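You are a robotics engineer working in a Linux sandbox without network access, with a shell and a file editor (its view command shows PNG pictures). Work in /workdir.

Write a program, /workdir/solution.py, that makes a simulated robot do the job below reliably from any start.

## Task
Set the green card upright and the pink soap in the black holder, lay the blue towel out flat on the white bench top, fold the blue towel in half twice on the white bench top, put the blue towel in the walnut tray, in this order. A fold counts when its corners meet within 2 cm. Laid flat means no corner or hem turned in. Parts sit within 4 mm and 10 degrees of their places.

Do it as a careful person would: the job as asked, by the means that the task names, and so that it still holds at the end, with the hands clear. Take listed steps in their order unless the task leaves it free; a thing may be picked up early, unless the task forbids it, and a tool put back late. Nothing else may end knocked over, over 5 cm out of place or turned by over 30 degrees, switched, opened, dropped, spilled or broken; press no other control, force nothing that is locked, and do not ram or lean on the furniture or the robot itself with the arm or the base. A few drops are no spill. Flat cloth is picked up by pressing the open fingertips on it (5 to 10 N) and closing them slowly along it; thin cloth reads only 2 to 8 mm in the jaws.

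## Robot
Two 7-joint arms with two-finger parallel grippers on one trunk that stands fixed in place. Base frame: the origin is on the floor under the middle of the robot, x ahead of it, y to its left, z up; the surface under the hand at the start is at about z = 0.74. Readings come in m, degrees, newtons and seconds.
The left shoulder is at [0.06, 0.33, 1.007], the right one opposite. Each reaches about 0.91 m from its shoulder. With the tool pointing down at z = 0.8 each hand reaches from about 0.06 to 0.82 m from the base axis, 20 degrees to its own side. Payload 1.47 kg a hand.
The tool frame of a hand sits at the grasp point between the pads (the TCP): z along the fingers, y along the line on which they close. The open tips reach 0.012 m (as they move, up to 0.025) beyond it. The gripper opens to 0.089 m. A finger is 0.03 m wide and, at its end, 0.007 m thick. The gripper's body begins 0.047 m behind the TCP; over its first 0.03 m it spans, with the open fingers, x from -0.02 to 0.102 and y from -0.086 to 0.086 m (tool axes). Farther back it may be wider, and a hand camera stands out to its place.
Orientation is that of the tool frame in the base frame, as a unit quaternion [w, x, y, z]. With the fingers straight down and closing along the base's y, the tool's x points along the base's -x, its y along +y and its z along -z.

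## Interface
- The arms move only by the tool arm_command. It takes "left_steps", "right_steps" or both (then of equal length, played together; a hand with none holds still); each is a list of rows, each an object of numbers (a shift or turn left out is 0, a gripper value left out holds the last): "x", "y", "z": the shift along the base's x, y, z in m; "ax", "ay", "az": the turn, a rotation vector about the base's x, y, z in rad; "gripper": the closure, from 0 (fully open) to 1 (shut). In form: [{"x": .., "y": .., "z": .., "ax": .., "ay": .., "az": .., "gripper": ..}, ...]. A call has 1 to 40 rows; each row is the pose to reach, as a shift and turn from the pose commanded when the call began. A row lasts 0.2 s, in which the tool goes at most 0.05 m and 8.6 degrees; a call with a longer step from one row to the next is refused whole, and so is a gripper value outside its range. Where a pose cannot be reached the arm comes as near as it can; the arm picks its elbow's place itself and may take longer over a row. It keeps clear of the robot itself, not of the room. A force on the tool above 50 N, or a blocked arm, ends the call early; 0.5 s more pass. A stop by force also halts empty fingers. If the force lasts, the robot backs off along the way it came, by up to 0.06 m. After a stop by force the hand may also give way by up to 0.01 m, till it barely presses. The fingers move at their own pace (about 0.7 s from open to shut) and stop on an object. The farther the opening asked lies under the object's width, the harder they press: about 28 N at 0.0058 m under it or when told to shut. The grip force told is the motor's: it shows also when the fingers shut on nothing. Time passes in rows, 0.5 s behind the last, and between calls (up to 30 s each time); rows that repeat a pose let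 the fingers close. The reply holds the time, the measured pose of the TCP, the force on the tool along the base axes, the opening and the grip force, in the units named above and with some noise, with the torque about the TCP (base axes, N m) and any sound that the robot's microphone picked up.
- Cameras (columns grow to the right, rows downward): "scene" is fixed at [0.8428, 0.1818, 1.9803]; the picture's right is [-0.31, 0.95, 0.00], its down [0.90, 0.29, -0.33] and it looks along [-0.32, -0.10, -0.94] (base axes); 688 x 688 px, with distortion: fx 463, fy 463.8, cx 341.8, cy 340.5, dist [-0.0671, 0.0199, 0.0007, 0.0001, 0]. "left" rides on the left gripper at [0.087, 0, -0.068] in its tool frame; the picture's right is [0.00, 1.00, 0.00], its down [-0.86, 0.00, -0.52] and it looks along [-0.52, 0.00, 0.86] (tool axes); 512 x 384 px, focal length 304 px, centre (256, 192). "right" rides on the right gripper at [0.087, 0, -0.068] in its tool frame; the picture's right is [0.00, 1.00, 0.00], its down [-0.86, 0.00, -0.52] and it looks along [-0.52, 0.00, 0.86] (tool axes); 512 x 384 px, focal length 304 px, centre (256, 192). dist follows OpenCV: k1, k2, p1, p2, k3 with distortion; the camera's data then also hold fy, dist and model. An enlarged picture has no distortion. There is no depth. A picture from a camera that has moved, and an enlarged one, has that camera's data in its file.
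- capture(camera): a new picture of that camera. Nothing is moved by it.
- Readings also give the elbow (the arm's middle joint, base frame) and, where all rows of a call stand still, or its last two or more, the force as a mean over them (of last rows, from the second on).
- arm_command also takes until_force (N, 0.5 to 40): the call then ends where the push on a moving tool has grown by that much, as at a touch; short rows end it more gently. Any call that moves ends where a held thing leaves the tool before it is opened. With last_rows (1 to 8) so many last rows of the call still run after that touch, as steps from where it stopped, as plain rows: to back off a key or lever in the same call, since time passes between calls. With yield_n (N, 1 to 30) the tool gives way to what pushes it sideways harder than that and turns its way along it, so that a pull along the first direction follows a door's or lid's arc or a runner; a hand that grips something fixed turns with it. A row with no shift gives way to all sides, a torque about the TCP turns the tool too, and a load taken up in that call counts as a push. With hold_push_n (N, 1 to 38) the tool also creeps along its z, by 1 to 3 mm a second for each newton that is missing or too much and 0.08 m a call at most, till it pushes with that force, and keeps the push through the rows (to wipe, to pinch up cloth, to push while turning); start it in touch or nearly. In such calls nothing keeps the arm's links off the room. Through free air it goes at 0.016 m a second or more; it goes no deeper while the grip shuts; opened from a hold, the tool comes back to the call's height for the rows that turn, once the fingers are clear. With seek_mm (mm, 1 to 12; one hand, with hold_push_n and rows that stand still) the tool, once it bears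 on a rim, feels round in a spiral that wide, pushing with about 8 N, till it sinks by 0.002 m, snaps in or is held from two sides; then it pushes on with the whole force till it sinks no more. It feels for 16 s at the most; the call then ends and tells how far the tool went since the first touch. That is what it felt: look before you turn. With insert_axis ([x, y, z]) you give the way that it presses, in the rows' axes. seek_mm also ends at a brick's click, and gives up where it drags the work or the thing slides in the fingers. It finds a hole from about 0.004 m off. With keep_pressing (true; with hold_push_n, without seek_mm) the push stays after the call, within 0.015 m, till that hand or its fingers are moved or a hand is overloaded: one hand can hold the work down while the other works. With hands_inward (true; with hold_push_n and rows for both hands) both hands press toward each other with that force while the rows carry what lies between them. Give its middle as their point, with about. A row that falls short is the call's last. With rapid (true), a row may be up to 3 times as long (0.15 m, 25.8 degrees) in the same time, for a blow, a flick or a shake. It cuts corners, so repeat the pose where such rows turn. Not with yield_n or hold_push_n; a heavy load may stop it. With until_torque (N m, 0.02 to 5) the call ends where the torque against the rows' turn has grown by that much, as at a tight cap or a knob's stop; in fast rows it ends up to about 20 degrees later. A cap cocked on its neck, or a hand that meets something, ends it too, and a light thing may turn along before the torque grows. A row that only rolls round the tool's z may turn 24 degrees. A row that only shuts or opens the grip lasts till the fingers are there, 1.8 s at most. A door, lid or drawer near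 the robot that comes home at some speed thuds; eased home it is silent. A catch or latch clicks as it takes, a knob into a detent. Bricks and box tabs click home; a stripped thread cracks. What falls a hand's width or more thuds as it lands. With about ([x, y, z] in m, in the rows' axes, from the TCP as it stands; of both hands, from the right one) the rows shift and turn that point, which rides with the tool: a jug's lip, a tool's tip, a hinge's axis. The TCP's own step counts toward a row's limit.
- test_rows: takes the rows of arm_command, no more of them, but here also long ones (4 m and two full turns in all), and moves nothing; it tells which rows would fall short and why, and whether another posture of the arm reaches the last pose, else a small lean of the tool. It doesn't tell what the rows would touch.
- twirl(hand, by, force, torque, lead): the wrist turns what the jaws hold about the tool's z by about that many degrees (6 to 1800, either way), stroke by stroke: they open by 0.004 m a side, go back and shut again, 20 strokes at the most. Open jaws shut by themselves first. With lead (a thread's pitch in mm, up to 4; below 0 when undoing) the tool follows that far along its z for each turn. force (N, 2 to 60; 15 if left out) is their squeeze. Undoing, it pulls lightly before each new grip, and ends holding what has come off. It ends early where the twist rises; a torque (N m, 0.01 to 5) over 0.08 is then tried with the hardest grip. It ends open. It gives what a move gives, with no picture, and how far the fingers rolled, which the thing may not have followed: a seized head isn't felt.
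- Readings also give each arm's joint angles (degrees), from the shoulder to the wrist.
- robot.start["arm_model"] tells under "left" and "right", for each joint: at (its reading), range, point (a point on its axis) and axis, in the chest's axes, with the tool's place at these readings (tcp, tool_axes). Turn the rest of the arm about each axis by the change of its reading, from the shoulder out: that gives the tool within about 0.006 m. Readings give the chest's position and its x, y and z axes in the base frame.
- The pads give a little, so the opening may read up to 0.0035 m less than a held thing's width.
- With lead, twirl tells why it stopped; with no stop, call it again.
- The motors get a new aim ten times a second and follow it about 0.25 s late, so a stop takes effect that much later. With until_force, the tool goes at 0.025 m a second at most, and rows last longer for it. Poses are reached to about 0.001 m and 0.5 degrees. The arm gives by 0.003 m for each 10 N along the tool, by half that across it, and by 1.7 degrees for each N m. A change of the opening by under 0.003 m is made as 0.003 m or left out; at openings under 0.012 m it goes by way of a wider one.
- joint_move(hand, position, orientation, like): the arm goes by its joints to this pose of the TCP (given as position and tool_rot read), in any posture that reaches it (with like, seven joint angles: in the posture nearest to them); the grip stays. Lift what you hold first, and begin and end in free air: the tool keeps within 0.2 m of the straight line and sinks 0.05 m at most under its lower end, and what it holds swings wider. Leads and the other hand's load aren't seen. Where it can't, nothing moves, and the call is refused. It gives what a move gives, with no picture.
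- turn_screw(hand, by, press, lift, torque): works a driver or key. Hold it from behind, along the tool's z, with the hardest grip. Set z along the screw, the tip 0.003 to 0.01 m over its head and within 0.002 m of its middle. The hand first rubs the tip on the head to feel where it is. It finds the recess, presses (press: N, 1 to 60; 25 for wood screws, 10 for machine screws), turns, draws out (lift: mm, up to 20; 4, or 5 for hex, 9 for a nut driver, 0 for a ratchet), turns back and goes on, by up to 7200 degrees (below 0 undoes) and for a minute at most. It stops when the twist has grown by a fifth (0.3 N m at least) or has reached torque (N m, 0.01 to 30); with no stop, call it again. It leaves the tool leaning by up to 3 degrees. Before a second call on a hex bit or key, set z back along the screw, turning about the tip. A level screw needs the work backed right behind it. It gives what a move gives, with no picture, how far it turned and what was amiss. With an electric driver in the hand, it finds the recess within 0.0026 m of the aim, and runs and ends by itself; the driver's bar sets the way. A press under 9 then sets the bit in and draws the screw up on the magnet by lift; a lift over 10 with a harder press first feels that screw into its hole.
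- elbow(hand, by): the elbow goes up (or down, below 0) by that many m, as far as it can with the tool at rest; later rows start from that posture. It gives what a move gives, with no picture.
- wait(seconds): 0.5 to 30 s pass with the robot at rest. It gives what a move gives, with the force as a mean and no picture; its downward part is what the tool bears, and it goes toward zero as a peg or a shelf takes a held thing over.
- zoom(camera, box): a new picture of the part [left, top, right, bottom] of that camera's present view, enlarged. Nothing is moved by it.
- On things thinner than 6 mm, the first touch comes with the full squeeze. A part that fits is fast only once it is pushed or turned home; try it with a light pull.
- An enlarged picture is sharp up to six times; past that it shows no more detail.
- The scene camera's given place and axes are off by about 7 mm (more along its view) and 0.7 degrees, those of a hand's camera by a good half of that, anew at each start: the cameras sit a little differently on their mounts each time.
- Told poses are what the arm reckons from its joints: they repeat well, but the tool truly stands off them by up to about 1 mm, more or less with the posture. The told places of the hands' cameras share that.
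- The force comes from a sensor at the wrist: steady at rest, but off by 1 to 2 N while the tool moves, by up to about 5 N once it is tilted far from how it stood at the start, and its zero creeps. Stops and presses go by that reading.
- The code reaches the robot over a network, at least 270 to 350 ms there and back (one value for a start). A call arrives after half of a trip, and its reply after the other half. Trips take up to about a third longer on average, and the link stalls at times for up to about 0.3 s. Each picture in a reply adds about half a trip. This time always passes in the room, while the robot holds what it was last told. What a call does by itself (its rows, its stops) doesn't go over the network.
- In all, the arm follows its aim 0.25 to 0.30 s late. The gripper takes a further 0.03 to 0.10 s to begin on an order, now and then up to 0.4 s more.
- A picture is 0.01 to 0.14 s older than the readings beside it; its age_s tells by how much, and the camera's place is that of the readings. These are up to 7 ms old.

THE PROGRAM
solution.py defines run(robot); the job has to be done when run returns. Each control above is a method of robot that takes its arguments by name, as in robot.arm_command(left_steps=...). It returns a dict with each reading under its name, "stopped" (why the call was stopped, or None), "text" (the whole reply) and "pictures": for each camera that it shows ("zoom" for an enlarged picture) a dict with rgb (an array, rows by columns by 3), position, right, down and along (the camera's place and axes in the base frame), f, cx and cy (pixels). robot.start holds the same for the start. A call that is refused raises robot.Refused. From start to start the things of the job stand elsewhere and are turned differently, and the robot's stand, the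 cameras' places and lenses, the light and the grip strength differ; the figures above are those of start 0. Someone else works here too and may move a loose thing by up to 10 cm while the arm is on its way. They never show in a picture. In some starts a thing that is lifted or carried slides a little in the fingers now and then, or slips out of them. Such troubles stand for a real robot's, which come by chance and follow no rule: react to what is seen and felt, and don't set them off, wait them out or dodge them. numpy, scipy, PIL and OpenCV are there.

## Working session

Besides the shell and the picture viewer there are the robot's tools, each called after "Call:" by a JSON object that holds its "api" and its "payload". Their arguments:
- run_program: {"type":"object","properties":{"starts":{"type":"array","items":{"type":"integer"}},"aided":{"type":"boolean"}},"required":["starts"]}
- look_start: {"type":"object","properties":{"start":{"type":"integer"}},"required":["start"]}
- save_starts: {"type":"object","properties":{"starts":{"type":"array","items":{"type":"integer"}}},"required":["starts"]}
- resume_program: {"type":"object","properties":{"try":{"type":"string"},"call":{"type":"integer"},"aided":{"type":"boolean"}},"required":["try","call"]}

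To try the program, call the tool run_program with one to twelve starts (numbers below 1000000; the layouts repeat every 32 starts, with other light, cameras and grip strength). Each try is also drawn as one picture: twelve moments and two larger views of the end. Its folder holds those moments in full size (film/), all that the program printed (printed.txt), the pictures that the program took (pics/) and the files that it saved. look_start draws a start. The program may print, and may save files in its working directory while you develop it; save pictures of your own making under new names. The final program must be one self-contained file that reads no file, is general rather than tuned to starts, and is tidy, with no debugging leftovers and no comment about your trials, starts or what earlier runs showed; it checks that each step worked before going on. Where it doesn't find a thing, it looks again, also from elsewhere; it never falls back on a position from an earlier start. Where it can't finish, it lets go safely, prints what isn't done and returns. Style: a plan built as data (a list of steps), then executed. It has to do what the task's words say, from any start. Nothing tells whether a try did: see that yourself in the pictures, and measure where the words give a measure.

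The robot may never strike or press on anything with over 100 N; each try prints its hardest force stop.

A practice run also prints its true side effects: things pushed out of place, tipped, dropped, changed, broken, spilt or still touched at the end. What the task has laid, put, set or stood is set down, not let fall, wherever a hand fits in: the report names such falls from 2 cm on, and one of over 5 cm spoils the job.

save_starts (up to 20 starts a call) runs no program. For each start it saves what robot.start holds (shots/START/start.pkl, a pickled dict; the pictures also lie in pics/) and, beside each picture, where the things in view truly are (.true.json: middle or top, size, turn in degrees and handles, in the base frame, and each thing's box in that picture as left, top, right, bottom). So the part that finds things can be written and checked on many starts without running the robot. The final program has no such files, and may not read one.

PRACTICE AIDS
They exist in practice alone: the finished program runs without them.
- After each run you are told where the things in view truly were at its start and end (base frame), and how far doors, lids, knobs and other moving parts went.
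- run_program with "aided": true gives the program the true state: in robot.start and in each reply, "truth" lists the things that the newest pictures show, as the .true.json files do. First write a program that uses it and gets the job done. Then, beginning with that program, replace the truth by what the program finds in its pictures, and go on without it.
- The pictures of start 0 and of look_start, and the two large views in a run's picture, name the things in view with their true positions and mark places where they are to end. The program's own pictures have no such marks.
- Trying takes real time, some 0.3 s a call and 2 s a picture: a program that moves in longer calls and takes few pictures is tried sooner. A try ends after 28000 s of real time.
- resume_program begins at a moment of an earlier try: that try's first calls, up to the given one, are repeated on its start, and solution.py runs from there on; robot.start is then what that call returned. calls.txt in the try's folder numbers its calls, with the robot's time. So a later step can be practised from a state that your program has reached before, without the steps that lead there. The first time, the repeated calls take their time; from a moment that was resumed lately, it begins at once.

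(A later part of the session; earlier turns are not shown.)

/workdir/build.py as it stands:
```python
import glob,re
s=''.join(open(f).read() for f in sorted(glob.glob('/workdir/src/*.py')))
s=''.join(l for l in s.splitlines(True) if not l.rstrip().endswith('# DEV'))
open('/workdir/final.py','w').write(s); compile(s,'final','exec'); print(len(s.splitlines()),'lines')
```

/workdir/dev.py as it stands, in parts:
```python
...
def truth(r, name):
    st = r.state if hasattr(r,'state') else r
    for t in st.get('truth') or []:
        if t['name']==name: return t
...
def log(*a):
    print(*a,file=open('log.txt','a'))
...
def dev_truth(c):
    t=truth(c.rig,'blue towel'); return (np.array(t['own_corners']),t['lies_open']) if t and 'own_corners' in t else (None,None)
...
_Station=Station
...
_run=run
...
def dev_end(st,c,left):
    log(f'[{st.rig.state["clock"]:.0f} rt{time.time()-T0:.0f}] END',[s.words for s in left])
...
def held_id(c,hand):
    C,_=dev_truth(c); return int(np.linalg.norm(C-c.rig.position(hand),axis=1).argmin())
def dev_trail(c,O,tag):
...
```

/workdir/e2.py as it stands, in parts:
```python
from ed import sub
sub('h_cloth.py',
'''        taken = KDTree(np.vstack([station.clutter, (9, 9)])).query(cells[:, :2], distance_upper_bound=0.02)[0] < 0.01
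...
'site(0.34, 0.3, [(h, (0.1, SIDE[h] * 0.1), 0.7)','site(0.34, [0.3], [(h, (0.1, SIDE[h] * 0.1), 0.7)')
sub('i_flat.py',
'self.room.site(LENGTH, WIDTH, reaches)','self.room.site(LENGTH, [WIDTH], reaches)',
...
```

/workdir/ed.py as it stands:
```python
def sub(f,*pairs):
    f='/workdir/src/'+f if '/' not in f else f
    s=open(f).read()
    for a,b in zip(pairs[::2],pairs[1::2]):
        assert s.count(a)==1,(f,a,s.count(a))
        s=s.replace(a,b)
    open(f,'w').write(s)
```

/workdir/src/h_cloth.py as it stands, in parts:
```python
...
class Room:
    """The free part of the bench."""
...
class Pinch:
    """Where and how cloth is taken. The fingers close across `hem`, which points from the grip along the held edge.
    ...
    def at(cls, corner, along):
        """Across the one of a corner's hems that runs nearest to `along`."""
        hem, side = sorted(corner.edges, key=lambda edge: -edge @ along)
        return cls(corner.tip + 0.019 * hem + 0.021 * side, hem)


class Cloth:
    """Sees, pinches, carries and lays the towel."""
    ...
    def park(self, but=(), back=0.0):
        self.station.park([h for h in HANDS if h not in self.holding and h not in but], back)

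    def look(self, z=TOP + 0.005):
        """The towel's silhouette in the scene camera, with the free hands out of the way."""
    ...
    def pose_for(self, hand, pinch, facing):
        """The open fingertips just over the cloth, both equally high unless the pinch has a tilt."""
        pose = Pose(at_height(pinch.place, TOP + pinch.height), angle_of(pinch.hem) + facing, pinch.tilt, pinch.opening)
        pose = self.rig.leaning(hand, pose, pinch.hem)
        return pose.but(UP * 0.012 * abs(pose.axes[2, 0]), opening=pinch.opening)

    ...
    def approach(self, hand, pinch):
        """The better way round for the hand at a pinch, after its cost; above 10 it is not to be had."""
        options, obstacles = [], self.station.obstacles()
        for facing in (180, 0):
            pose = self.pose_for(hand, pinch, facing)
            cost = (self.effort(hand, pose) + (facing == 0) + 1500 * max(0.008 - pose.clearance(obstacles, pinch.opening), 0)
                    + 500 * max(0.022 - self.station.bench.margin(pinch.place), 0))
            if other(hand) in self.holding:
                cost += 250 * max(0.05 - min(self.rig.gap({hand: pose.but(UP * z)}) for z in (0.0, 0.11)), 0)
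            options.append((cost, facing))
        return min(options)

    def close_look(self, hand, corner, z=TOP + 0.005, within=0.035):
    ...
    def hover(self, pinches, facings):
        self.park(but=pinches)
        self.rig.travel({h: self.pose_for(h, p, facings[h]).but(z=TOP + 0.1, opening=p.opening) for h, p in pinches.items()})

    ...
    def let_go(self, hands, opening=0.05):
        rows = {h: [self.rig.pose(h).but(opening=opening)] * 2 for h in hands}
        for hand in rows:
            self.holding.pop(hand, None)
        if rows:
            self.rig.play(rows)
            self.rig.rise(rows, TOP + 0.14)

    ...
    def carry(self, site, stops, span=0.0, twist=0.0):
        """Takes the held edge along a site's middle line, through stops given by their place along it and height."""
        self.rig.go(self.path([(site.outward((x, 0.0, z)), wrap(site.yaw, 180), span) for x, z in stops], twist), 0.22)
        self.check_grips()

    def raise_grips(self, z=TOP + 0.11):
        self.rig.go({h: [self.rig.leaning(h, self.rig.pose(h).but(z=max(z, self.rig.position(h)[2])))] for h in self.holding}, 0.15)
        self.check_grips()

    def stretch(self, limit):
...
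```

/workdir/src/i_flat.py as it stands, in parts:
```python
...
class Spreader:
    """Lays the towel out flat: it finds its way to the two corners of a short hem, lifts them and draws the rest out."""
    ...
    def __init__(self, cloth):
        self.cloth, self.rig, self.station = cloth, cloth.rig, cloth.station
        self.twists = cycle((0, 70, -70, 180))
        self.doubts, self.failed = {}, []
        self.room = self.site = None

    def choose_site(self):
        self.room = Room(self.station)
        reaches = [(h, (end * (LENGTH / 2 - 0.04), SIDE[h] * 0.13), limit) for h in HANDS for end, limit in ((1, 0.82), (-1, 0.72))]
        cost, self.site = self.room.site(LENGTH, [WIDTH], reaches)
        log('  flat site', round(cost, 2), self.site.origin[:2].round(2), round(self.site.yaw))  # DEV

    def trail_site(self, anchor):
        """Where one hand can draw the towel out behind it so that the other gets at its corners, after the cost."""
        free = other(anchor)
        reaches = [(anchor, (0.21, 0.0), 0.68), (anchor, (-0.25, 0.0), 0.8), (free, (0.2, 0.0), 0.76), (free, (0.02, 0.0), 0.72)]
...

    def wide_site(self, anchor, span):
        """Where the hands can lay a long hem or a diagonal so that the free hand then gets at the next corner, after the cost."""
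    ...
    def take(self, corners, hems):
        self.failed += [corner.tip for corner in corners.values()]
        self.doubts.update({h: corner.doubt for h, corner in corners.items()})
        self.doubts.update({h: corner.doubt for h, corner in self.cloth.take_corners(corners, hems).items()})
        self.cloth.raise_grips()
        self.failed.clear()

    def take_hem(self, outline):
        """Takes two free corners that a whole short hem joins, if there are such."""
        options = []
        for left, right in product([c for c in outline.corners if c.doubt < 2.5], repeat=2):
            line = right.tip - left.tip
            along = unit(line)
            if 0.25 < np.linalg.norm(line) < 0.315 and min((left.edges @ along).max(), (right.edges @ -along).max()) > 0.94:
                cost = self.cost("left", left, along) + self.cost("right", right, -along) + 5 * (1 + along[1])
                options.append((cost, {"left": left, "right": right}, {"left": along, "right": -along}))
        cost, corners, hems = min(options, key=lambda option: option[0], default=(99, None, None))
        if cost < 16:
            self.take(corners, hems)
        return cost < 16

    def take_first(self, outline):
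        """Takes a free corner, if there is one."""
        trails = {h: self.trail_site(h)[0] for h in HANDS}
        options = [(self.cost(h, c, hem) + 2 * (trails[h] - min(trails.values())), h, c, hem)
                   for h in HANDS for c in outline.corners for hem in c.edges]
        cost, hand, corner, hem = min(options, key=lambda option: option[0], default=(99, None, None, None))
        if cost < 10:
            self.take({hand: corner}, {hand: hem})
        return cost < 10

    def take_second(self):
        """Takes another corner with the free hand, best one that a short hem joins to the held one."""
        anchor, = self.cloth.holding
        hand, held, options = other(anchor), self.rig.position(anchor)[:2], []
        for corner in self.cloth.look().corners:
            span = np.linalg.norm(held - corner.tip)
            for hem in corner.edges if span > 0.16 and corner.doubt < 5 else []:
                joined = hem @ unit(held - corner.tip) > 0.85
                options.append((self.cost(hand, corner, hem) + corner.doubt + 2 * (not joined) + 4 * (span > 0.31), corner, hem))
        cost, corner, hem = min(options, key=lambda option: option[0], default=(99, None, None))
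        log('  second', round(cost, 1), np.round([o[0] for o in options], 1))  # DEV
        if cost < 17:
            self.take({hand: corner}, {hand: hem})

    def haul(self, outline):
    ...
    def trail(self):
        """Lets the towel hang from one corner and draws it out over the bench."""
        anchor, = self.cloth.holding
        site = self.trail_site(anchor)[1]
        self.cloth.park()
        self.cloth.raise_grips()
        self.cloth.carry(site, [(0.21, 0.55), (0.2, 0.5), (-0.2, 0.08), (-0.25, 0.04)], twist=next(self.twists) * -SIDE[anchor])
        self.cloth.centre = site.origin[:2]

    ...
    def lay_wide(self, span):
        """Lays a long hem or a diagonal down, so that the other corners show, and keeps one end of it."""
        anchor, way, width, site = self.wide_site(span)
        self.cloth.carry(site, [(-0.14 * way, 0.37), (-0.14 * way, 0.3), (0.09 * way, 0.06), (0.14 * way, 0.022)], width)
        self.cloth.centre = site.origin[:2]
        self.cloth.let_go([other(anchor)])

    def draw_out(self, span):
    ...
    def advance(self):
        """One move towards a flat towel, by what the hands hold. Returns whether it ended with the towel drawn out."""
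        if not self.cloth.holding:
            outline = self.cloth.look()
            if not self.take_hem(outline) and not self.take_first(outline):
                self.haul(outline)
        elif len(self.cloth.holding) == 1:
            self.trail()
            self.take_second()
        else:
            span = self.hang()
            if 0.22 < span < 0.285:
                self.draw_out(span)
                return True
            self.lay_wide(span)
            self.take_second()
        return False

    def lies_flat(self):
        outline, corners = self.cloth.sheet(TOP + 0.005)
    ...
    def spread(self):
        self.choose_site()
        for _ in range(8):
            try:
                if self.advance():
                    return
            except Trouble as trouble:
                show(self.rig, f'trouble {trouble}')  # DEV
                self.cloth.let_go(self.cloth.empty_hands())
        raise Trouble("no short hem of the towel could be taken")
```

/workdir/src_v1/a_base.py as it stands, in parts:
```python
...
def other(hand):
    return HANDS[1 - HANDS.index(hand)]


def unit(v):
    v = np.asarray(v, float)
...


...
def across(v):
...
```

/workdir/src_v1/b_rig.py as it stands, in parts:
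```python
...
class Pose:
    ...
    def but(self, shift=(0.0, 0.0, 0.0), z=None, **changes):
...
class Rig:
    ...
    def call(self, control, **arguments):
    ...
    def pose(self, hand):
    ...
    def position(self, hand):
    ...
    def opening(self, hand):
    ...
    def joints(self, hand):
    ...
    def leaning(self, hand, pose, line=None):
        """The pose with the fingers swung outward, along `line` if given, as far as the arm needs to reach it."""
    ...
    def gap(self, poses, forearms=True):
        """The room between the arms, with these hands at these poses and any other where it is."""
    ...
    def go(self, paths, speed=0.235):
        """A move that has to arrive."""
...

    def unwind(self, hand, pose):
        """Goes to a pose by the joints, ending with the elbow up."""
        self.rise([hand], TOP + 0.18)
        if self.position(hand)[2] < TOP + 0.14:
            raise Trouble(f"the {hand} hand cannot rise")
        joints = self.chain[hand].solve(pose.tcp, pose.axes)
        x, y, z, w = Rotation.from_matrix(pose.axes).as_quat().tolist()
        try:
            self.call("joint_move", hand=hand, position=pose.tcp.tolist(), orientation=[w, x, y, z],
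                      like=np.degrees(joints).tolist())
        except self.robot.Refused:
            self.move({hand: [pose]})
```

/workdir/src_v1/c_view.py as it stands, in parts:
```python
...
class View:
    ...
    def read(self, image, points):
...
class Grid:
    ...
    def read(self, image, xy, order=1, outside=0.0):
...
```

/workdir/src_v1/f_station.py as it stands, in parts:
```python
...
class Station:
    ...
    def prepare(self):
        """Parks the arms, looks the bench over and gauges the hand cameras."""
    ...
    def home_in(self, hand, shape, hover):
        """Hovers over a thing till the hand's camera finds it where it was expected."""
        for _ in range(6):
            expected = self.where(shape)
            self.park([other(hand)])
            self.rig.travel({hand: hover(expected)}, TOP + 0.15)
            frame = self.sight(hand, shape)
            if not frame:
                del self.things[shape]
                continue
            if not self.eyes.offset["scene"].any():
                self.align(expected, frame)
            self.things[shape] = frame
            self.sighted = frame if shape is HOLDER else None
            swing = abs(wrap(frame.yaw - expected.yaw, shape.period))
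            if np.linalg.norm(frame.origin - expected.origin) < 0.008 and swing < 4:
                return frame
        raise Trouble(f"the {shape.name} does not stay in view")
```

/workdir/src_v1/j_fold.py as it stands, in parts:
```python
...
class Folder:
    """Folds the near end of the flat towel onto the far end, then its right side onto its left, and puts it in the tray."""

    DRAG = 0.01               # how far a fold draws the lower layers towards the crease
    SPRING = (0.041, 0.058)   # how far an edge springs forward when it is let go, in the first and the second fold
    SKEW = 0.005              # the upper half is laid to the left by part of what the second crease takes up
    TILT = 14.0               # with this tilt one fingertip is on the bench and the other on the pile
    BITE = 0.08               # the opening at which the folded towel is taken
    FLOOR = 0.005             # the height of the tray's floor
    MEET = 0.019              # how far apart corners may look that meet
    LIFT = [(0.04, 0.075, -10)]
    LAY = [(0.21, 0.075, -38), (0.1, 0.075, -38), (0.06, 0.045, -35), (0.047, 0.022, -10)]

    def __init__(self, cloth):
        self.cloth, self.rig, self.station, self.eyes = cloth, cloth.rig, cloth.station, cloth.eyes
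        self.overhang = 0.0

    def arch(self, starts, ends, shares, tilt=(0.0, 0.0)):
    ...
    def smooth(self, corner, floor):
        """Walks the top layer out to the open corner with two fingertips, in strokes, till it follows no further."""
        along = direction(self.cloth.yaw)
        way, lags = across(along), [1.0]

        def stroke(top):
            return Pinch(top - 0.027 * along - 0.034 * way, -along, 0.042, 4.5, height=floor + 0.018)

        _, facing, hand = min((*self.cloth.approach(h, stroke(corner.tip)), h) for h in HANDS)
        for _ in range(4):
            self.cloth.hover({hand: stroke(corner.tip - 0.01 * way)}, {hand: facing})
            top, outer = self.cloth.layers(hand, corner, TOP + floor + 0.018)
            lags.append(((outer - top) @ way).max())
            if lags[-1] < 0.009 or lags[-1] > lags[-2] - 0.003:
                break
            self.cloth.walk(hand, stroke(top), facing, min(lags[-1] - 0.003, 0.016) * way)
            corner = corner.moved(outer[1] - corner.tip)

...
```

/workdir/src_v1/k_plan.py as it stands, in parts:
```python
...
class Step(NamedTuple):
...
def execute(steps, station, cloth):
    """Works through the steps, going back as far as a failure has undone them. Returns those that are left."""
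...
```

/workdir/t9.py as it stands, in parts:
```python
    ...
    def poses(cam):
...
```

```bash
cd /workdir; cat > e1.py <<'EOF'
from ed import sub
sub('i_flat.py',
'''        self.room = Room(self.station)
        reaches = [(h, (end''','''        self.room = Room(self.station)
        self.trails = {h: self.trail_site(h) for h in HANDS}
        reaches = [(h, (end''',
'self.room = self.site = None','self.room = self.site = self.trails = self.kept = None',
'''        trails = {h: self.trail_site(h)[0] for h in HANDS}
        options = [(self.cost(h, c, hem) + 2 * (trails[h] - min(trails.values())), h, c, hem)
''','''        options = [(self.cost(h, c, hem) + 2 * max(self.trails[h][0] - self.trails[other(h)][0], 0), h, c, hem)
''',
'''            if 0.25 < np.linalg.norm(line) < 0.315 and min((left.edges @ along).max(), (right.edges @ -along).max()) > 0.94:
                cost = self.cost("left", left, along) + self.cost("right", right, -along) + 5 * (1 + along[1])
                options.append((cost, {"left": left, "right": right}, {"left": along, "right": -along}))
''','''            span, straight = np.linalg.norm(line), min((left.edges @ along).max(), (right.edges @ -along).max())
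            if 0.19 < span < self.SHORT and straight > 0.9:
                corners, hems = {"left": left, "right": right}, {"left": along, "right": -along}
                cost = (sum(self.cost(h, corners[h], hems[h]) for h in HANDS) + 5 * (1 + along[1]) + 80 * max(0.28 - span, 0)
                        + 30 * (1 - straight) + self.cloth.crowding({h: Pinch.at(corners[h], hems[h]) for h in HANDS}))
                options.append((cost, corners, hems))
''',
'''        if cost < 16:
            self.take(corners, hems)
''','''        log('  hem', round(cost, 1), np.round([o[0] for o in options], 1))  # DEV
        if cost < 16:
            self.take(corners, hems)
''',
'''    def take_second(self):
        """Takes another corner with the free hand, best one that a short hem joins to the held one."""
        anchor, = self.cloth.holding
        hand, held, options = other(anchor), self.rig.position(anchor)[:2], []
        for corner in self.cloth.look().corners:
            span = np.linalg.norm(held - corner.tip)
            for hem in corner.edges if span > 0.16 and corner.doubt < 5 else []:
                joined = hem @ unit(held - corner.tip) > 0.85
                options.append((self.cost(hand, corner, hem) + corner.doubt + 2 * (not joined) + 4 * (span > 0.31), corner, hem))
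        cost, corner, hem = min(options, key=lambda option: option[0], default=(99, None, None))
        log('  second', round(cost, 1), np.round([o[0] for o in options], 1))  # DEV
        if cost < 17:
            self.take({hand: corner}, {hand: hem})
''','''    def take_second(self, outline, reach=1.0):
        """Takes another corner with the free hand, best one that a short hem joins to the held one."""
        anchor, = self.cloth.holding
        hand, held, options = other(anchor), self.rig.position(anchor)[:2], []
        for corner in outline.corners:
            span = np.linalg.norm(held - corner.tip)
            for hem in corner.edges if 0.16 < span < reach and corner.doubt < 5 else []:
                joined = hem @ unit(held - corner.tip) > 0.85
                options.append((self.cost(hand, corner, hem) + corner.doubt + 2 * (not joined) + 4 * (span > self.SHORT), corner, hem))
        cost, corner, hem = min(options, key=lambda option: option[0], default=(99, None, None))
        dev_trail(self.cloth, outline, 'second')  # DEV
        log('  second', round(cost, 1), np.round([o[0] for o in options], 1))  # DEV
        if cost < 17:
            self.take({hand: corner}, {hand: hem})
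        return cost < 17
''',
'''        site = self.trail_site(anchor)[1]
        self.cloth.park()
''','''        site = self.trails[anchor][1]
        self.cloth.park()
''',
'''        anchor, way, width, site = self.wide_site(span)
        self.cloth.carry(site, [(-0.14 * way, 0.37), (-0.14 * way, 0.3), (0.09 * way, 0.06), (0.14 * way, 0.022)], width)
        self.cloth.centre = site.origin[:2]
        self.cloth.let_go([other(anchor)])
''','''        sites = {h: self.wide_site(h, span) for h in HANDS}
        self.kept = min(HANDS, key=lambda h: sites[h][0] + self.doubts[h] + (h == self.kept))
        log('  wide', self.kept, {h: (round(c, 1), s.origin[:2].round(2).tolist(), round(s.yaw)) for h, (c, s) in sites.items()})  # DEV
        site, drop = sites[self.kept][1], 0.27 if span < self.LONG else 0.23
        stops = [(-0.17, 0.4), (-0.19, drop + 0.01), (-0.1, drop - 0.025), (-0.04, drop - 0.08), (0.09, 0.06), (0.13, 0.025)]
        self.cloth.carry(site, stops, span - 0.01)
        self.cloth.centre = site.origin[:2]
        self.cloth.let_go([other(self.kept)])
''',
'''            self.trail()
            self.take_second()
''','''            self.trail()
            self.take_second(self.cloth.look())
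''',
'''            if 0.22 < span < 0.285:
''','''            if span < 0.285:
''',
'''            self.lay_wide(span)
            self.take_second()
''','''            self.lay_wide(span)
            outline = self.cloth.look()
            if not self.take_second(outline, self.SHORT) and outline.area > 0.7 * LENGTH * WIDTH:
                self.cloth.let_go(list(self.cloth.holding))
''',
'''        self.cloth.raise_grips()
        self.failed.clear()
''','''        self.cloth.raise_grips()
        self.failed.clear()
        dev_held(self.cloth)  # DEV
''',
'for _ in range(8):','for _ in range(12):')
sub('h_cloth.py',
'''            if other(hand) in self.holding:
                cost += 250 * max(0.05 - min(self.rig.gap({hand: pose.but(UP * z)}) for z in (0.0, 0.11)), 0)
            options.append((cost, facing))
        return min(options)
''','''            options.append((cost + (self.hindrance({hand: pose}) if other(hand) in self.holding else 0.0), facing))
        return min(options)

    def hindrance(self, poses):
        """What it costs that the arms come close to each other at these poses, or over them."""
        return 250 * max(0.05 - min(self.rig.gap({h: pose.but(UP * z) for h, pose in poses.items()}) for z in (0.0, 0.11)), 0)

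    def crowding(self, pinches):
        return self.hindrance({h: self.pose_for(h, pinch, self.approach(h, pinch)[1]) for h, pinch in pinches.items()})
''',
'''        self.rig.go({h: [self.rig.leaning(h, self.rig.pose(h).but(z=max(z, self.rig.position(h)[2])))] for h in self.holding}, 0.15)
''','''        self.rig.go({h: [self.rig.leaning(h, self.rig.pose(h).but(z=max(z, self.rig.position(h)[2])))] for h in self.holding}, 0.15)
        self.rig.raise_elbows(self.holding)
''')
sub('b_rig.py',
'''    def unwind(self, hand, pose):''','''    def raise_elbows(self, hands):
        for hand in hands:
            if abs(self.joints(hand)[2]) > 20:
                log('  elbow', hand, self.joints(hand))  # DEV
                self.call("elbow", hand=hand, by=0.3)
                log('  ->', self.joints(hand), self.state['text'][:120].replace('\\n', ' '))  # DEV

    def unwind(self, hand, pose):''')
EOF
python3 e1.py && cat >> dev.py <<'EOF'
def dev_held(c):
    if not truth(c.rig,'blue towel') and not getattr(c.rig,'aided',False): return
    c.rig.call('capture',camera='scene'); C,_=dev_truth(c)
    if C is None: return
    log('  HELD',*['%s #%d d%.0f o%.1f'%(h[0],held_id(c,h),1000*np.linalg.norm(C-c.rig.position(h),axis=1).min(),1000*c.rig.opening(h)) for h in c.holding])
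def flat_only(robot):
    st=_Station(robot); st.pics=robot.start['pictures']; st.rig.aided=True; st.prepare(); c=Cloth(st); S=Spreader(c)
    try: execute2([Step("flat",S.spread,S.lies_flat,12)],st,c)
    except Stop: pass
def execute2(steps,st,c):
    left=execute(steps,st,c); dev_end(st,c,left)
EOF
cat > solution.py <<'EOF'
exec(open('/workdir/dev.py').read())
MAXT=420
run=flat_only
EOF
python3 -c "exec(open('dev.py').read())"
```

```text
(no output)
```

Call:
{"api": "run_program", "payload": {"starts": [3,10,14,21], "aided": true}}

```text
start 3: the program crashed; ended at 20 s after 11 calls; force stops 0; side effects: none; picture: runs/110_start3/film.png
truly, at the start (base frame, m): black holder middle [0.313, 0.413, 0.755], turned -81.0 degrees; green card middle [0.54, 0.301, 0.783], turned -61.0 degrees; pink soap middle [0.235, 0.146, 0.749], turned -107.0 degrees; blue towel middle [0.361, 0.008, 0.759], its own corners [[0.292, -0.026, 0.743], [0.427, -0.08, 0.743], [0.383, 0.181, 0.744], [0.25, -0.053, 0.768]], 30% lying open; white bench top top [0.529, 0.0, 0.74], turned -90.0 degrees; tray top [0.512, -0.349, 0.745], turned -76.0 degrees; cream card middle [0.577, 0.321, 0.783], turned -61.0 degrees; red card middle [0.613, 0.341, 0.783], turned -61.0 degrees; oak card rack middle [0.577, 0.321, 0.751], turned -61.0 degrees; walnut tray middle [0.512, -0.349, 0.752], turned -76.0 degrees
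truly, at the end (base frame, m): black holder middle [0.313, 0.413, 0.755], turned -81.0 degrees; green card middle [0.54, 0.301, 0.783], turned -61.0 degrees; pink soap middle [0.235, 0.146, 0.749], turned -107.0 degrees; blue towel middle [0.361, 0.008, 0.759], its own corners [[0.292, -0.026, 0.743], [0.427, -0.08, 0.743], [0.383, 0.181, 0.744], [0.25, -0.053, 0.768]], 30% lying open; white bench top top [0.529, 0.0, 0.74], turned -90.0 degrees; tray top [0.512, -0.349, 0.745], turned -76.0 degrees; walnut tray middle [0.512, -0.349, 0.752], turned -76.0 degrees; cream card middle [0.577, 0.321, 0.783], turned -61.0 degrees; red card middle [0.613, 0.341, 0.783], turned -61.0 degrees; oak card rack middle [0.577, 0.321, 0.751], turned -61.0 degrees
Traceback (most recent call last):
  File "<string>", line 297, in flat_only
  File "<string>", line 300, in execute2
  File "/workdir/src/k_plan.py", line 39, in execute
    index = dev_begin(station, cloth)  # DEV
  File "<string>", line 203, in dev_begin
AttributeError: 'Station' object has no attribute 'extra'

start 10: the program crashed; ended at 22 s after 11 calls; force stops 0; side effects: none; picture: runs/110_start10/film.png
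truly, at the start (base frame, m): black holder middle [0.339, 0.468, 0.755], turned 61.0 degrees; green card middle [0.531, 0.525, 0.783], turned -64.0 degrees; pink soap middle [0.423, 0.604, 0.749], turned 17.0 degrees; blue towel middle [0.423, 0.202, 0.761], its own corners [[0.353, 0.198, 0.743], [0.456, 0.102, 0.743], [0.519, 0.346, 0.744], [0.304, 0.182, 0.767]], 29% lying open; white bench top top [0.579, 0.2, 0.74], turned -90.0 degrees; tray top [0.475, -0.134, 0.745], turned -87.0 degrees; cream card middle [0.569, 0.544, 0.783], turned -64.0 degrees; red card middle [0.607, 0.562, 0.783], turned -64.0 degrees; oak card rack middle [0.569, 0.544, 0.751], turned -64.0 degrees; walnut tray middle [0.475, -0.134, 0.752], turned -87.0 degrees
truly, at the end (base frame, m): black holder middle [0.339, 0.468, 0.755], turned 61.0 degrees; green card middle [0.531, 0.525, 0.783], turned -64.0 degrees; pink soap middle [0.423, 0.604, 0.749], turned 17.0 degrees; blue towel middle [0.423, 0.202, 0.761], its own corners [[0.353, 0.198, 0.743], [0.456, 0.102, 0.743], [0.519, 0.346, 0.744], [0.304, 0.182, 0.767]], 29% lying open; white bench top top [0.579, 0.2, 0.74], turned -90.0 degrees; tray top [0.475, -0.134, 0.745], turned -87.0 degrees; cream card middle [0.569, 0.544, 0.783], turned -64.0 degrees; oak card rack middle [0.569, 0.544, 0.751], turned -64.0 degrees; red card middle [0.607, 0.562, 0.783], turned -64.0 degrees
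Traceback (most recent call last):
  File "<string>", line 297, in flat_only
  File "<string>", line 300, in execute2
  File "/workdir/src/k_plan.py", line 39, in execute
    index = dev_begin(station, cloth)  # DEV
  File "<string>", line 203, in dev_begin
AttributeError: 'Station' object has no attribute 'extra'

start 14: the program crashed; ended at 24 s after 11 calls; force stops 0; side effects: none; picture: runs/110_start14/film.png
truly, at the start (base frame, m): black holder middle [0.542, 0.203, 0.755], turned 38.0 degrees; green card middle [0.748, 0.292, 0.783], turned -116.0 degrees; pink soap middle [0.586, 0.382, 0.749], turned 62.0 degrees; blue towel middle [0.556, -0.096, 0.763], its own corners [[0.478, -0.089, 0.743], [0.571, -0.217, 0.749], [0.701, -0.108, 0.75], [0.455, -0.111, 0.748]], 25% lying open; white bench top top [0.729, -0.1, 0.74], turned -90.0 degrees; tray top [0.679, -0.332, 0.745], turned -103.0 degrees; walnut tray middle [0.679, -0.332, 0.752], turned -103.0 degrees
truly, at the end (base frame, m): black holder middle [0.542, 0.203, 0.755], turned 38.0 degrees; green card middle [0.748, 0.292, 0.783], turned -116.0 degrees; pink soap middle [0.586, 0.382, 0.749], turned 62.0 degrees; blue towel middle [0.556, -0.096, 0.763], its own corners [[0.478, -0.089, 0.743], [0.571, -0.217, 0.749], [0.701, -0.108, 0.75], [0.455, -0.111, 0.748]], 25% lying open; white bench top top [0.729, -0.1, 0.74], turned -90.0 degrees; tray top [0.679, -0.332, 0.745], turned -103.0 degrees
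Traceback (most recent call last):
  File "<string>", line 297, in flat_only
  File "<string>", line 300, in execute2
  File "/workdir/src/k_plan.py", line 39, in execute
    index = dev_begin(station, cloth)  # DEV
  File "<string>", line 203, in dev_begin
AttributeError: 'Station' object has no attribute 'extra'

start 21: the program crashed; ended at 27 s after 11 calls; force stops 0; side effects: none; picture: runs/110_start21/film.png
truly, at the start (base frame, m): black holder middle [0.497, 0.413, 0.755], turned 102.0 degrees; green card middle [0.674, 0.528, 0.783], turned -103.0 degrees; pink soap middle [0.446, 0.559, 0.749], turned -146.0 degrees; blue towel middle [0.51, 0.19, 0.759], its own corners [[0.441, 0.167, 0.743], [0.568, 0.096, 0.743], [0.601, 0.348, 0.744], [0.383, 0.176, 0.746]], 32% lying open; white bench top top [0.679, 0.15, 0.74], turned -90.0 degrees; tray top [0.571, -0.239, 0.745], turned -77.0 degrees; walnut tray middle [0.571, -0.239, 0.752], turned -77.0 degrees
truly, at the end (base frame, m): black holder middle [0.497, 0.413, 0.755], turned 102.0 degrees; green card middle [0.674, 0.528, 0.783], turned -103.0 degrees; pink soap middle [0.446, 0.559, 0.749], turned -146.0 degrees; blue towel middle [0.51, 0.19, 0.759], its own corners [[0.441, 0.167, 0.743], [0.568, 0.096, 0.743], [0.601, 0.348, 0.744], [0.383, 0.176, 0.746]], 32% lying open; white bench top top [0.679, 0.15, 0.74], turned -90.0 degrees; tray top [0.571, -0.239, 0.745], turned -77.0 degrees
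Traceback (most recent call last):
  File "<string>", line 297, in flat_only
  File "<string>", line 300, in execute2
  File "/workdir/src/k_plan.py", line 39, in execute
    index = dev_begin(station, cloth)  # DEV
  File "<string>", line 203, in dev_begin
AttributeError: 'Station' object has no attribute 'extra'
```

```bash
cd /workdir; cat > e1.py <<'EOF'
from ed import sub
sub('j_fold.py',
'way, lags = across(along), [1.0]','way, lags = across(along), [1.0, 1.0]',
'for _ in range(4):\n            self.cloth.hover({hand: stroke','for _ in range(6):\n            self.cloth.hover({hand: stroke',
'if lags[-1] < 0.009 or lags[-1] > lags[-2] - 0.003:','if lags[-1] < 0.009 or lags[-1] > lags[-2 if lags[-1] < 0.012 else -3] - 0.003:',
'0.042, 4.5, height','0.042, 4.0, height',
'MEET = 0.019 ','MEET = 0.018 ')
EOF
python3 e1.py; cat >> dev.py <<'EOF'
def dev_held(c):
    if not AIDED: return
    c.rig.call('capture',camera='scene'); C,_=dev_truth(c)
    if C is None: return
    log('  HELD',*['%s #%d d%.0f o%.1f'%(h[0],held_id(c,h),1000*np.linalg.norm(C-c.rig.position(h),axis=1).min(),1000*c.rig.opening(h)) for h in c.holding])
def run(robot):
    global AIDED
    AIDED='truth' in robot.start
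    try: _run(robot)
    except Stop: pass
EOF
cat > solution.py <<'EOF'
exec(open('/workdir/dev.py').read())
MAXT=520
MAXBACK=0
EOF
python3 -c "exec(open('dev.py').read())"
```

```text
(no output)
```

Call:
{"api": "run_program", "payload": {"starts": [3,10,14,21], "aided": true}}

```text
start 3: the program crashed; ended at 0 s after 0 calls; force stops 0; side effects: none; picture: runs/111_start3/film.png
truly, at the start (base frame, m): black holder middle [0.313, 0.413, 0.755], turned -81.0 degrees; green card middle [0.54, 0.301, 0.783], turned -61.0 degrees; pink soap middle [0.235, 0.146, 0.749], turned -107.0 degrees; blue towel middle [0.361, 0.008, 0.759], its own corners [[0.292, -0.026, 0.743], [0.427, -0.08, 0.743], [0.383, 0.181, 0.744], [0.25, -0.053, 0.768]], 30% lying open; white bench top top [0.529, 0.0, 0.74], turned -90.0 degrees; tray top [0.512, -0.349, 0.745], turned -76.0 degrees; cream card middle [0.577, 0.321, 0.783], turned -61.0 degrees; red card middle [0.613, 0.341, 0.783], turned -61.0 degrees; oak card rack middle [0.577, 0.321, 0.751], turned -61.0 degrees; walnut tray middle [0.512, -0.349, 0.752], turned -76.0 degrees
truly, at the end (base frame, m): black holder middle [0.313, 0.413, 0.755], turned -81.0 degrees; green card middle [0.54, 0.301, 0.783], turned -61.0 degrees; pink soap middle [0.235, 0.146, 0.749], turned -107.0 degrees; blue towel middle [0.361, 0.008, 0.759], its own corners [[0.292, -0.026, 0.743], [0.427, -0.08, 0.743], [0.383, 0.181, 0.744], [0.25, -0.053, 0.768]], 30% lying open; white bench top top [0.529, 0.0, 0.74], turned -90.0 degrees; tray top [0.512, -0.349, 0.745], turned -76.0 degrees; cream card middle [0.577, 0.321, 0.783], turned -61.0 degrees; red card middle [0.613, 0.341, 0.783], turned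 -61.0 degrees; oak card rack middle [0.577, 0.321, 0.751], turned -61.0 degrees; walnut tray middle [0.512, -0.349, 0.752], turned -76.0 degrees
Traceback (most recent call last):
  File "<string>", line 309, in run
  File "/workdir/src/k_plan.py", line 60, in run
    left = execute(plan(fitter, Spreader(cloth), Folder(cloth)), station, cloth)
  File "/workdir/src/k_plan.py", line 43, in execute
    dev_step(station, cloth, index, step)  # DEV
    ~~~~~~~~^^^^^^^^^^^^^^^^^^^^^^^^^^^^^
  File "<string>", line 208, in dev_step
  File "<string>", line 126, in checkpoint
AttributeError: 'Rig' object has no attribute 'n'

start 10: the program crashed; ended at 0 s after 0 calls; force stops 0; side effects: none; picture: runs/111_start10/film.png
truly, at the start (base frame, m): black holder middle [0.339, 0.468, 0.755], turned 61.0 degrees; green card middle [0.531, 0.525, 0.783], turned -64.0 degrees; pink soap middle [0.423, 0.604, 0.749], turned 17.0 degrees; blue towel middle [0.423, 0.202, 0.761], its own corners [[0.353, 0.198, 0.743], [0.456, 0.102, 0.743], [0.519, 0.346, 0.744], [0.304, 0.182, 0.767]], 29% lying open; white bench top top [0.579, 0.2, 0.74], turned -90.0 degrees; tray top [0.475, -0.134, 0.745], turned -87.0 degrees; cream card middle [0.569, 0.544, 0.783], turned -64.0 degrees; red card middle [0.607, 0.562, 0.783], turned -64.0 degrees; oak card rack middle [0.569, 0.544, 0.751], turned -64.0 degrees; walnut tray middle [0.475, -0.134, 0.752], turned -87.0 degrees
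truly, at the end (base frame, m): black holder middle [0.339, 0.468, 0.755], turned 61.0 degrees; green card middle [0.531, 0.525, 0.783], turned -64.0 degrees; pink soap middle [0.423, 0.604, 0.749], turned 17.0 degrees; blue towel middle [0.423, 0.202, 0.761], its own corners [[0.353, 0.198, 0.743], [0.456, 0.102, 0.743], [0.519, 0.346, 0.744], [0.304, 0.182, 0.767]], 29% lying open; white bench top top [0.579, 0.2, 0.74], turned -90.0 degrees; tray top [0.475, -0.134, 0.745], turned -87.0 degrees; cream card middle [0.569, 0.544, 0.783], turned -64.0 degrees; red card middle [0.607, 0.562, 0.783], turned -64.0 degrees; oak card rack middle [0.569, 0.544, 0.751], turned -64.0 degrees; walnut tray middle [0.475, -0.134, 0.752], turned -87.0 degrees
Traceback (most recent call last):
  File "<string>", line 309, in run
  File "/workdir/src/k_plan.py", line 60, in run
    left = execute(plan(fitter, Spreader(cloth), Folder(cloth)), station, cloth)
  File "/workdir/src/k_plan.py", line 43, in execute
    dev_step(station, cloth, index, step)  # DEV
    ~~~~~~~~^^^^^^^^^^^^^^^^^^^^^^^^^^^^^
  File "<string>", line 208, in dev_step
  File "<string>", line 126, in checkpoint
AttributeError: 'Rig' object has no attribute 'n'

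start 14: the program crashed; ended at 0 s after 0 calls; force stops 0; side effects: none; picture: runs/111_start14/film.png
truly, at the start (base frame, m): black holder middle [0.542, 0.203, 0.755], turned 38.0 degrees; green card middle [0.748, 0.292, 0.783], turned -116.0 degrees; pink soap middle [0.586, 0.382, 0.749], turned 62.0 degrees; blue towel middle [0.556, -0.096, 0.763], its own corners [[0.478, -0.089, 0.743], [0.571, -0.217, 0.749], [0.701, -0.108, 0.75], [0.455, -0.111, 0.748]], 25% lying open; white bench top top [0.729, -0.1, 0.74], turned -90.0 degrees; tray top [0.679, -0.332, 0.745], turned -103.0 degrees; walnut tray middle [0.679, -0.332, 0.752], turned -103.0 degrees
truly, at the end (base frame, m): black holder middle [0.542, 0.203, 0.755], turned 38.0 degrees; green card middle [0.748, 0.292, 0.783], turned -116.0 degrees; pink soap middle [0.586, 0.382, 0.749], turned 62.0 degrees; blue towel middle [0.556, -0.096, 0.763], its own corners [[0.478, -0.089, 0.743], [0.571, -0.217, 0.749], [0.701, -0.108, 0.75], [0.455, -0.111, 0.748]], 25% lying open; white bench top top [0.729, -0.1, 0.74], turned -90.0 degrees; tray top [0.679, -0.332, 0.745], turned -103.0 degrees; walnut tray middle [0.679, -0.332, 0.752], turned -103.0 degrees
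Traceback (most recent call last):
  File "<string>", line 309, in run
  File "/workdir/src/k_plan.py", line 60, in run
    left = execute(plan(fitter, Spreader(cloth), Folder(cloth)), station, cloth)
  File "/workdir/src/k_plan.py", line 43, in execute
    dev_step(station, cloth, index, step)  # DEV
    ~~~~~~~~^^^^^^^^^^^^^^^^^^^^^^^^^^^^^
  File "<string>", line 208, in dev_step
  File "<string>", line 126, in checkpoint
AttributeError: 'Rig' object has no attribute 'n'

start 21: the program crashed; ended at 0 s after 0 calls; force stops 0; side effects: none; picture: runs/111_start21/film.png
truly, at the start (base frame, m): black holder middle [0.497, 0.413, 0.755], turned 102.0 degrees; green card middle [0.674, 0.528, 0.783], turned -103.0 degrees; pink soap middle [0.446, 0.559, 0.749], turned -146.0 degrees; blue towel middle [0.51, 0.19, 0.759], its own corners [[0.441, 0.167, 0.743], [0.568, 0.096, 0.743], [0.601, 0.348, 0.744], [0.383, 0.176, 0.746]], 32% lying open; white bench top top [0.679, 0.15, 0.74], turned -90.0 degrees; tray top [0.571, -0.239, 0.745], turned -77.0 degrees; walnut tray middle [0.571, -0.239, 0.752], turned -77.0 degrees
truly, at the end (base frame, m): black holder middle [0.497, 0.413, 0.755], turned 102.0 degrees; green card middle [0.674, 0.528, 0.783], turned -103.0 degrees; pink soap middle [0.446, 0.559, 0.749], turned -146.0 degrees; blue towel middle [0.51, 0.19, 0.759], its own corners [[0.441, 0.167, 0.743], [0.568, 0.096, 0.743], [0.601, 0.348, 0.744], [0.383, 0.176, 0.746]], 32% lying open; white bench top top [0.679, 0.15, 0.74], turned -90.0 degrees; tray top [0.571, -0.239, 0.745], turned -77.0 degrees; walnut tray middle [0.571, -0.239, 0.752], turned -77.0 degrees
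Traceback (most recent call last):
  File "<string>", line 309, in run
  File "/workdir/src/k_plan.py", line 60, in run
    left = execute(plan(fitter, Spreader(cloth), Folder(cloth)), station, cloth)
  File "/workdir/src/k_plan.py", line 43, in execute
    dev_step(station, cloth, index, step)  # DEV
    ~~~~~~~~^^^^^^^^^^^^^^^^^^^^^^^^^^^^^
  File "<string>", line 208, in dev_step
  File "<string>", line 126, in checkpoint
AttributeError: 'Rig' object has no attribute 'n'
```

```bash
cd /workdir; echo "Rig.n=0" >> dev.py; python3 -c "exec(open('dev.py').read())"; python3 build.py; python3 -m pyflakes final.py 2>/dev/null | head; wc -l final.py
```

```text
2075 lines
2075 final.py
```

Call:
{"api": "run_program", "payload": {"starts": [3,10,14,21], "aided": true}}

```text
start 3: the program ran to its end; ended at 505 s after 249 calls; force stops 0; side effects: none; picture: runs/112_start3/film.png
truly, at the start (base frame, m): black holder middle [0.313, 0.413, 0.755], turned -81.0 degrees; green card middle [0.54, 0.301, 0.783], turned -61.0 degrees; pink soap middle [0.235, 0.146, 0.749], turned -107.0 degrees; blue towel middle [0.361, 0.008, 0.759], its own corners [[0.292, -0.026, 0.743], [0.427, -0.08, 0.743], [0.383, 0.181, 0.744], [0.25, -0.053, 0.768]], 30% lying open; white bench top top [0.529, 0.0, 0.74], turned -90.0 degrees; tray top [0.512, -0.349, 0.745], turned -76.0 degrees; cream card middle [0.577, 0.321, 0.783], turned -61.0 degrees; red card middle [0.613, 0.341, 0.783], turned -61.0 degrees; oak card rack middle [0.577, 0.321, 0.751], turned -61.0 degrees; walnut tray middle [0.512, -0.349, 0.752], turned -76.0 degrees
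truly, at the end (base frame, m): black holder middle [0.312, 0.413, 0.755], turned -81.0 degrees; green card middle [0.344, 0.417, 0.791], turned 99.0 degrees; pink soap middle [0.294, 0.411, 0.765], turned -81.0 degrees; blue towel middle [0.514, -0.341, 0.757], its own corners [[0.617, -0.263, 0.766], [0.604, -0.255, 0.748], [0.602, -0.255, 0.754], [0.61, -0.252, 0.763]], 27% lying open; white bench top top [0.529, 0.0, 0.74], turned -90.0 degrees; tray top [0.513, -0.349, 0.745], turned -76.0 degrees; walnut tray middle [0.513, -0.349, 0.752], turned -76.0 degrees; cream card middle [0.576, 0.337, 0.783], turned -66.0 degrees; oak card rack middle [0.574, 0.337, 0.751], turned -66.0 degrees; red card middle [0.612, 0.353, 0.783], turned -66.0 degrees

start 10: the program ran to its end; ended at 557 s after 229 calls; force stops 0; side effects: none; picture: runs/112_start10/film.png
truly, at the start (base frame, m): black holder middle [0.339, 0.468, 0.755], turned 61.0 degrees; green card middle [0.531, 0.525, 0.783], turned -64.0 degrees; pink soap middle [0.423, 0.604, 0.749], turned 17.0 degrees; blue towel middle [0.423, 0.202, 0.761], its own corners [[0.353, 0.198, 0.743], [0.456, 0.102, 0.743], [0.519, 0.346, 0.744], [0.304, 0.182, 0.767]], 29% lying open; white bench top top [0.579, 0.2, 0.74], turned -90.0 degrees; tray top [0.475, -0.134, 0.745], turned -87.0 degrees; cream card middle [0.569, 0.544, 0.783], turned -64.0 degrees; red card middle [0.607, 0.562, 0.783], turned -64.0 degrees; oak card rack middle [0.569, 0.544, 0.751], turned -64.0 degrees; walnut tray middle [0.475, -0.134, 0.752], turned -87.0 degrees
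truly, at the end (base frame, m): black holder middle [0.339, 0.468, 0.755], turned 61.0 degrees; green card middle [0.311, 0.483, 0.791], turned 61.0 degrees; pink soap middle [0.355, 0.46, 0.765], turned -119.0 degrees; blue towel middle [0.547, 0.194, 0.745], its own corners [[0.718, 0.069, 0.743], [0.743, 0.351, 0.748], [0.306, 0.308, 0.746], [0.372, 0.024, 0.743]], 91% lying open; white bench top top [0.579, 0.2, 0.74], turned -90.0 degrees; tray top [0.475, -0.134, 0.745], turned -87.0 degrees; cream card middle [0.569, 0.544, 0.783], turned -64.0 degrees; oak card rack middle [0.569, 0.544, 0.751], turned -64.0 degrees; red card middle [0.607, 0.562, 0.783], turned -64.0 degrees

start 14: the program ran to its end; ended at 488 s after 248 calls; force stops 0; side effects: none; picture: runs/112_start14/film.png
truly, at the start (base frame, m): black holder middle [0.542, 0.203, 0.755], turned 38.0 degrees; green card middle [0.748, 0.292, 0.783], turned -116.0 degrees; pink soap middle [0.586, 0.382, 0.749], turned 62.0 degrees; blue towel middle [0.556, -0.096, 0.763], its own corners [[0.478, -0.089, 0.743], [0.571, -0.217, 0.749], [0.701, -0.108, 0.75], [0.455, -0.111, 0.748]], 25% lying open; white bench top top [0.729, -0.1, 0.74], turned -90.0 degrees; tray top [0.679, -0.332, 0.745], turned -103.0 degrees; walnut tray middle [0.679, -0.332, 0.752], turned -103.0 degrees
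truly, at the end (base frame, m): black holder middle [0.542, 0.203, 0.755], turned 38.0 degrees; green card middle [0.521, 0.228, 0.791], turned -141.0 degrees; pink soap middle [0.553, 0.19, 0.765], turned 39.0 degrees; blue towel middle [0.688, -0.312, 0.759], its own corners [[0.801, -0.266, 0.754], [0.798, -0.253, 0.756], [0.798, -0.262, 0.766], [0.795, -0.251, 0.748]], 25% lying open; white bench top top [0.729, -0.1, 0.74], turned -90.0 degrees; tray top [0.679, -0.331, 0.745], turned -103.0 degrees
trouble: the pink soap is not in the hand
trouble: stopped in row 3 (left hand): the held thing left the tool; the commanded pose is now the measured one
trouble: the pink soap is not in the hand

start 21: the program ran to its end; ended at 366 s after 161 calls; force stops 0; side effects: none; picture: runs/112_start21/film.png
truly, at the start (base frame, m): black holder middle [0.497, 0.413, 0.755], turned 102.0 degrees; green card middle [0.674, 0.528, 0.783], turned -103.0 degrees; pink soap middle [0.446, 0.559, 0.749], turned -146.0 degrees; blue towel middle [0.51, 0.19, 0.759], its own corners [[0.441, 0.167, 0.743], [0.568, 0.096, 0.743], [0.601, 0.348, 0.744], [0.383, 0.176, 0.746]], 32% lying open; white bench top top [0.679, 0.15, 0.74], turned -90.0 degrees; tray top [0.571, -0.239, 0.745], turned -77.0 degrees; walnut tray middle [0.571, -0.239, 0.752], turned -77.0 degrees
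truly, at the end (base frame, m): black holder middle [0.497, 0.413, 0.755], turned 102.0 degrees; green card middle [0.465, 0.408, 0.791], turned 102.0 degrees; pink soap middle [0.515, 0.416, 0.765], turned 104.0 degrees; blue towel middle [0.58, 0.111, 0.748], its own corners [[0.615, -0.042, 0.744], [0.624, 0.256, 0.743], [0.73, 0.204, 0.748], [0.715, 0.011, 0.749]], 50% lying open; white bench top top [0.679, 0.15, 0.74], turned -90.0 degrees; tray top [0.571, -0.239, 0.745], turned -77.0 degrees
trouble: an arm fell short
```

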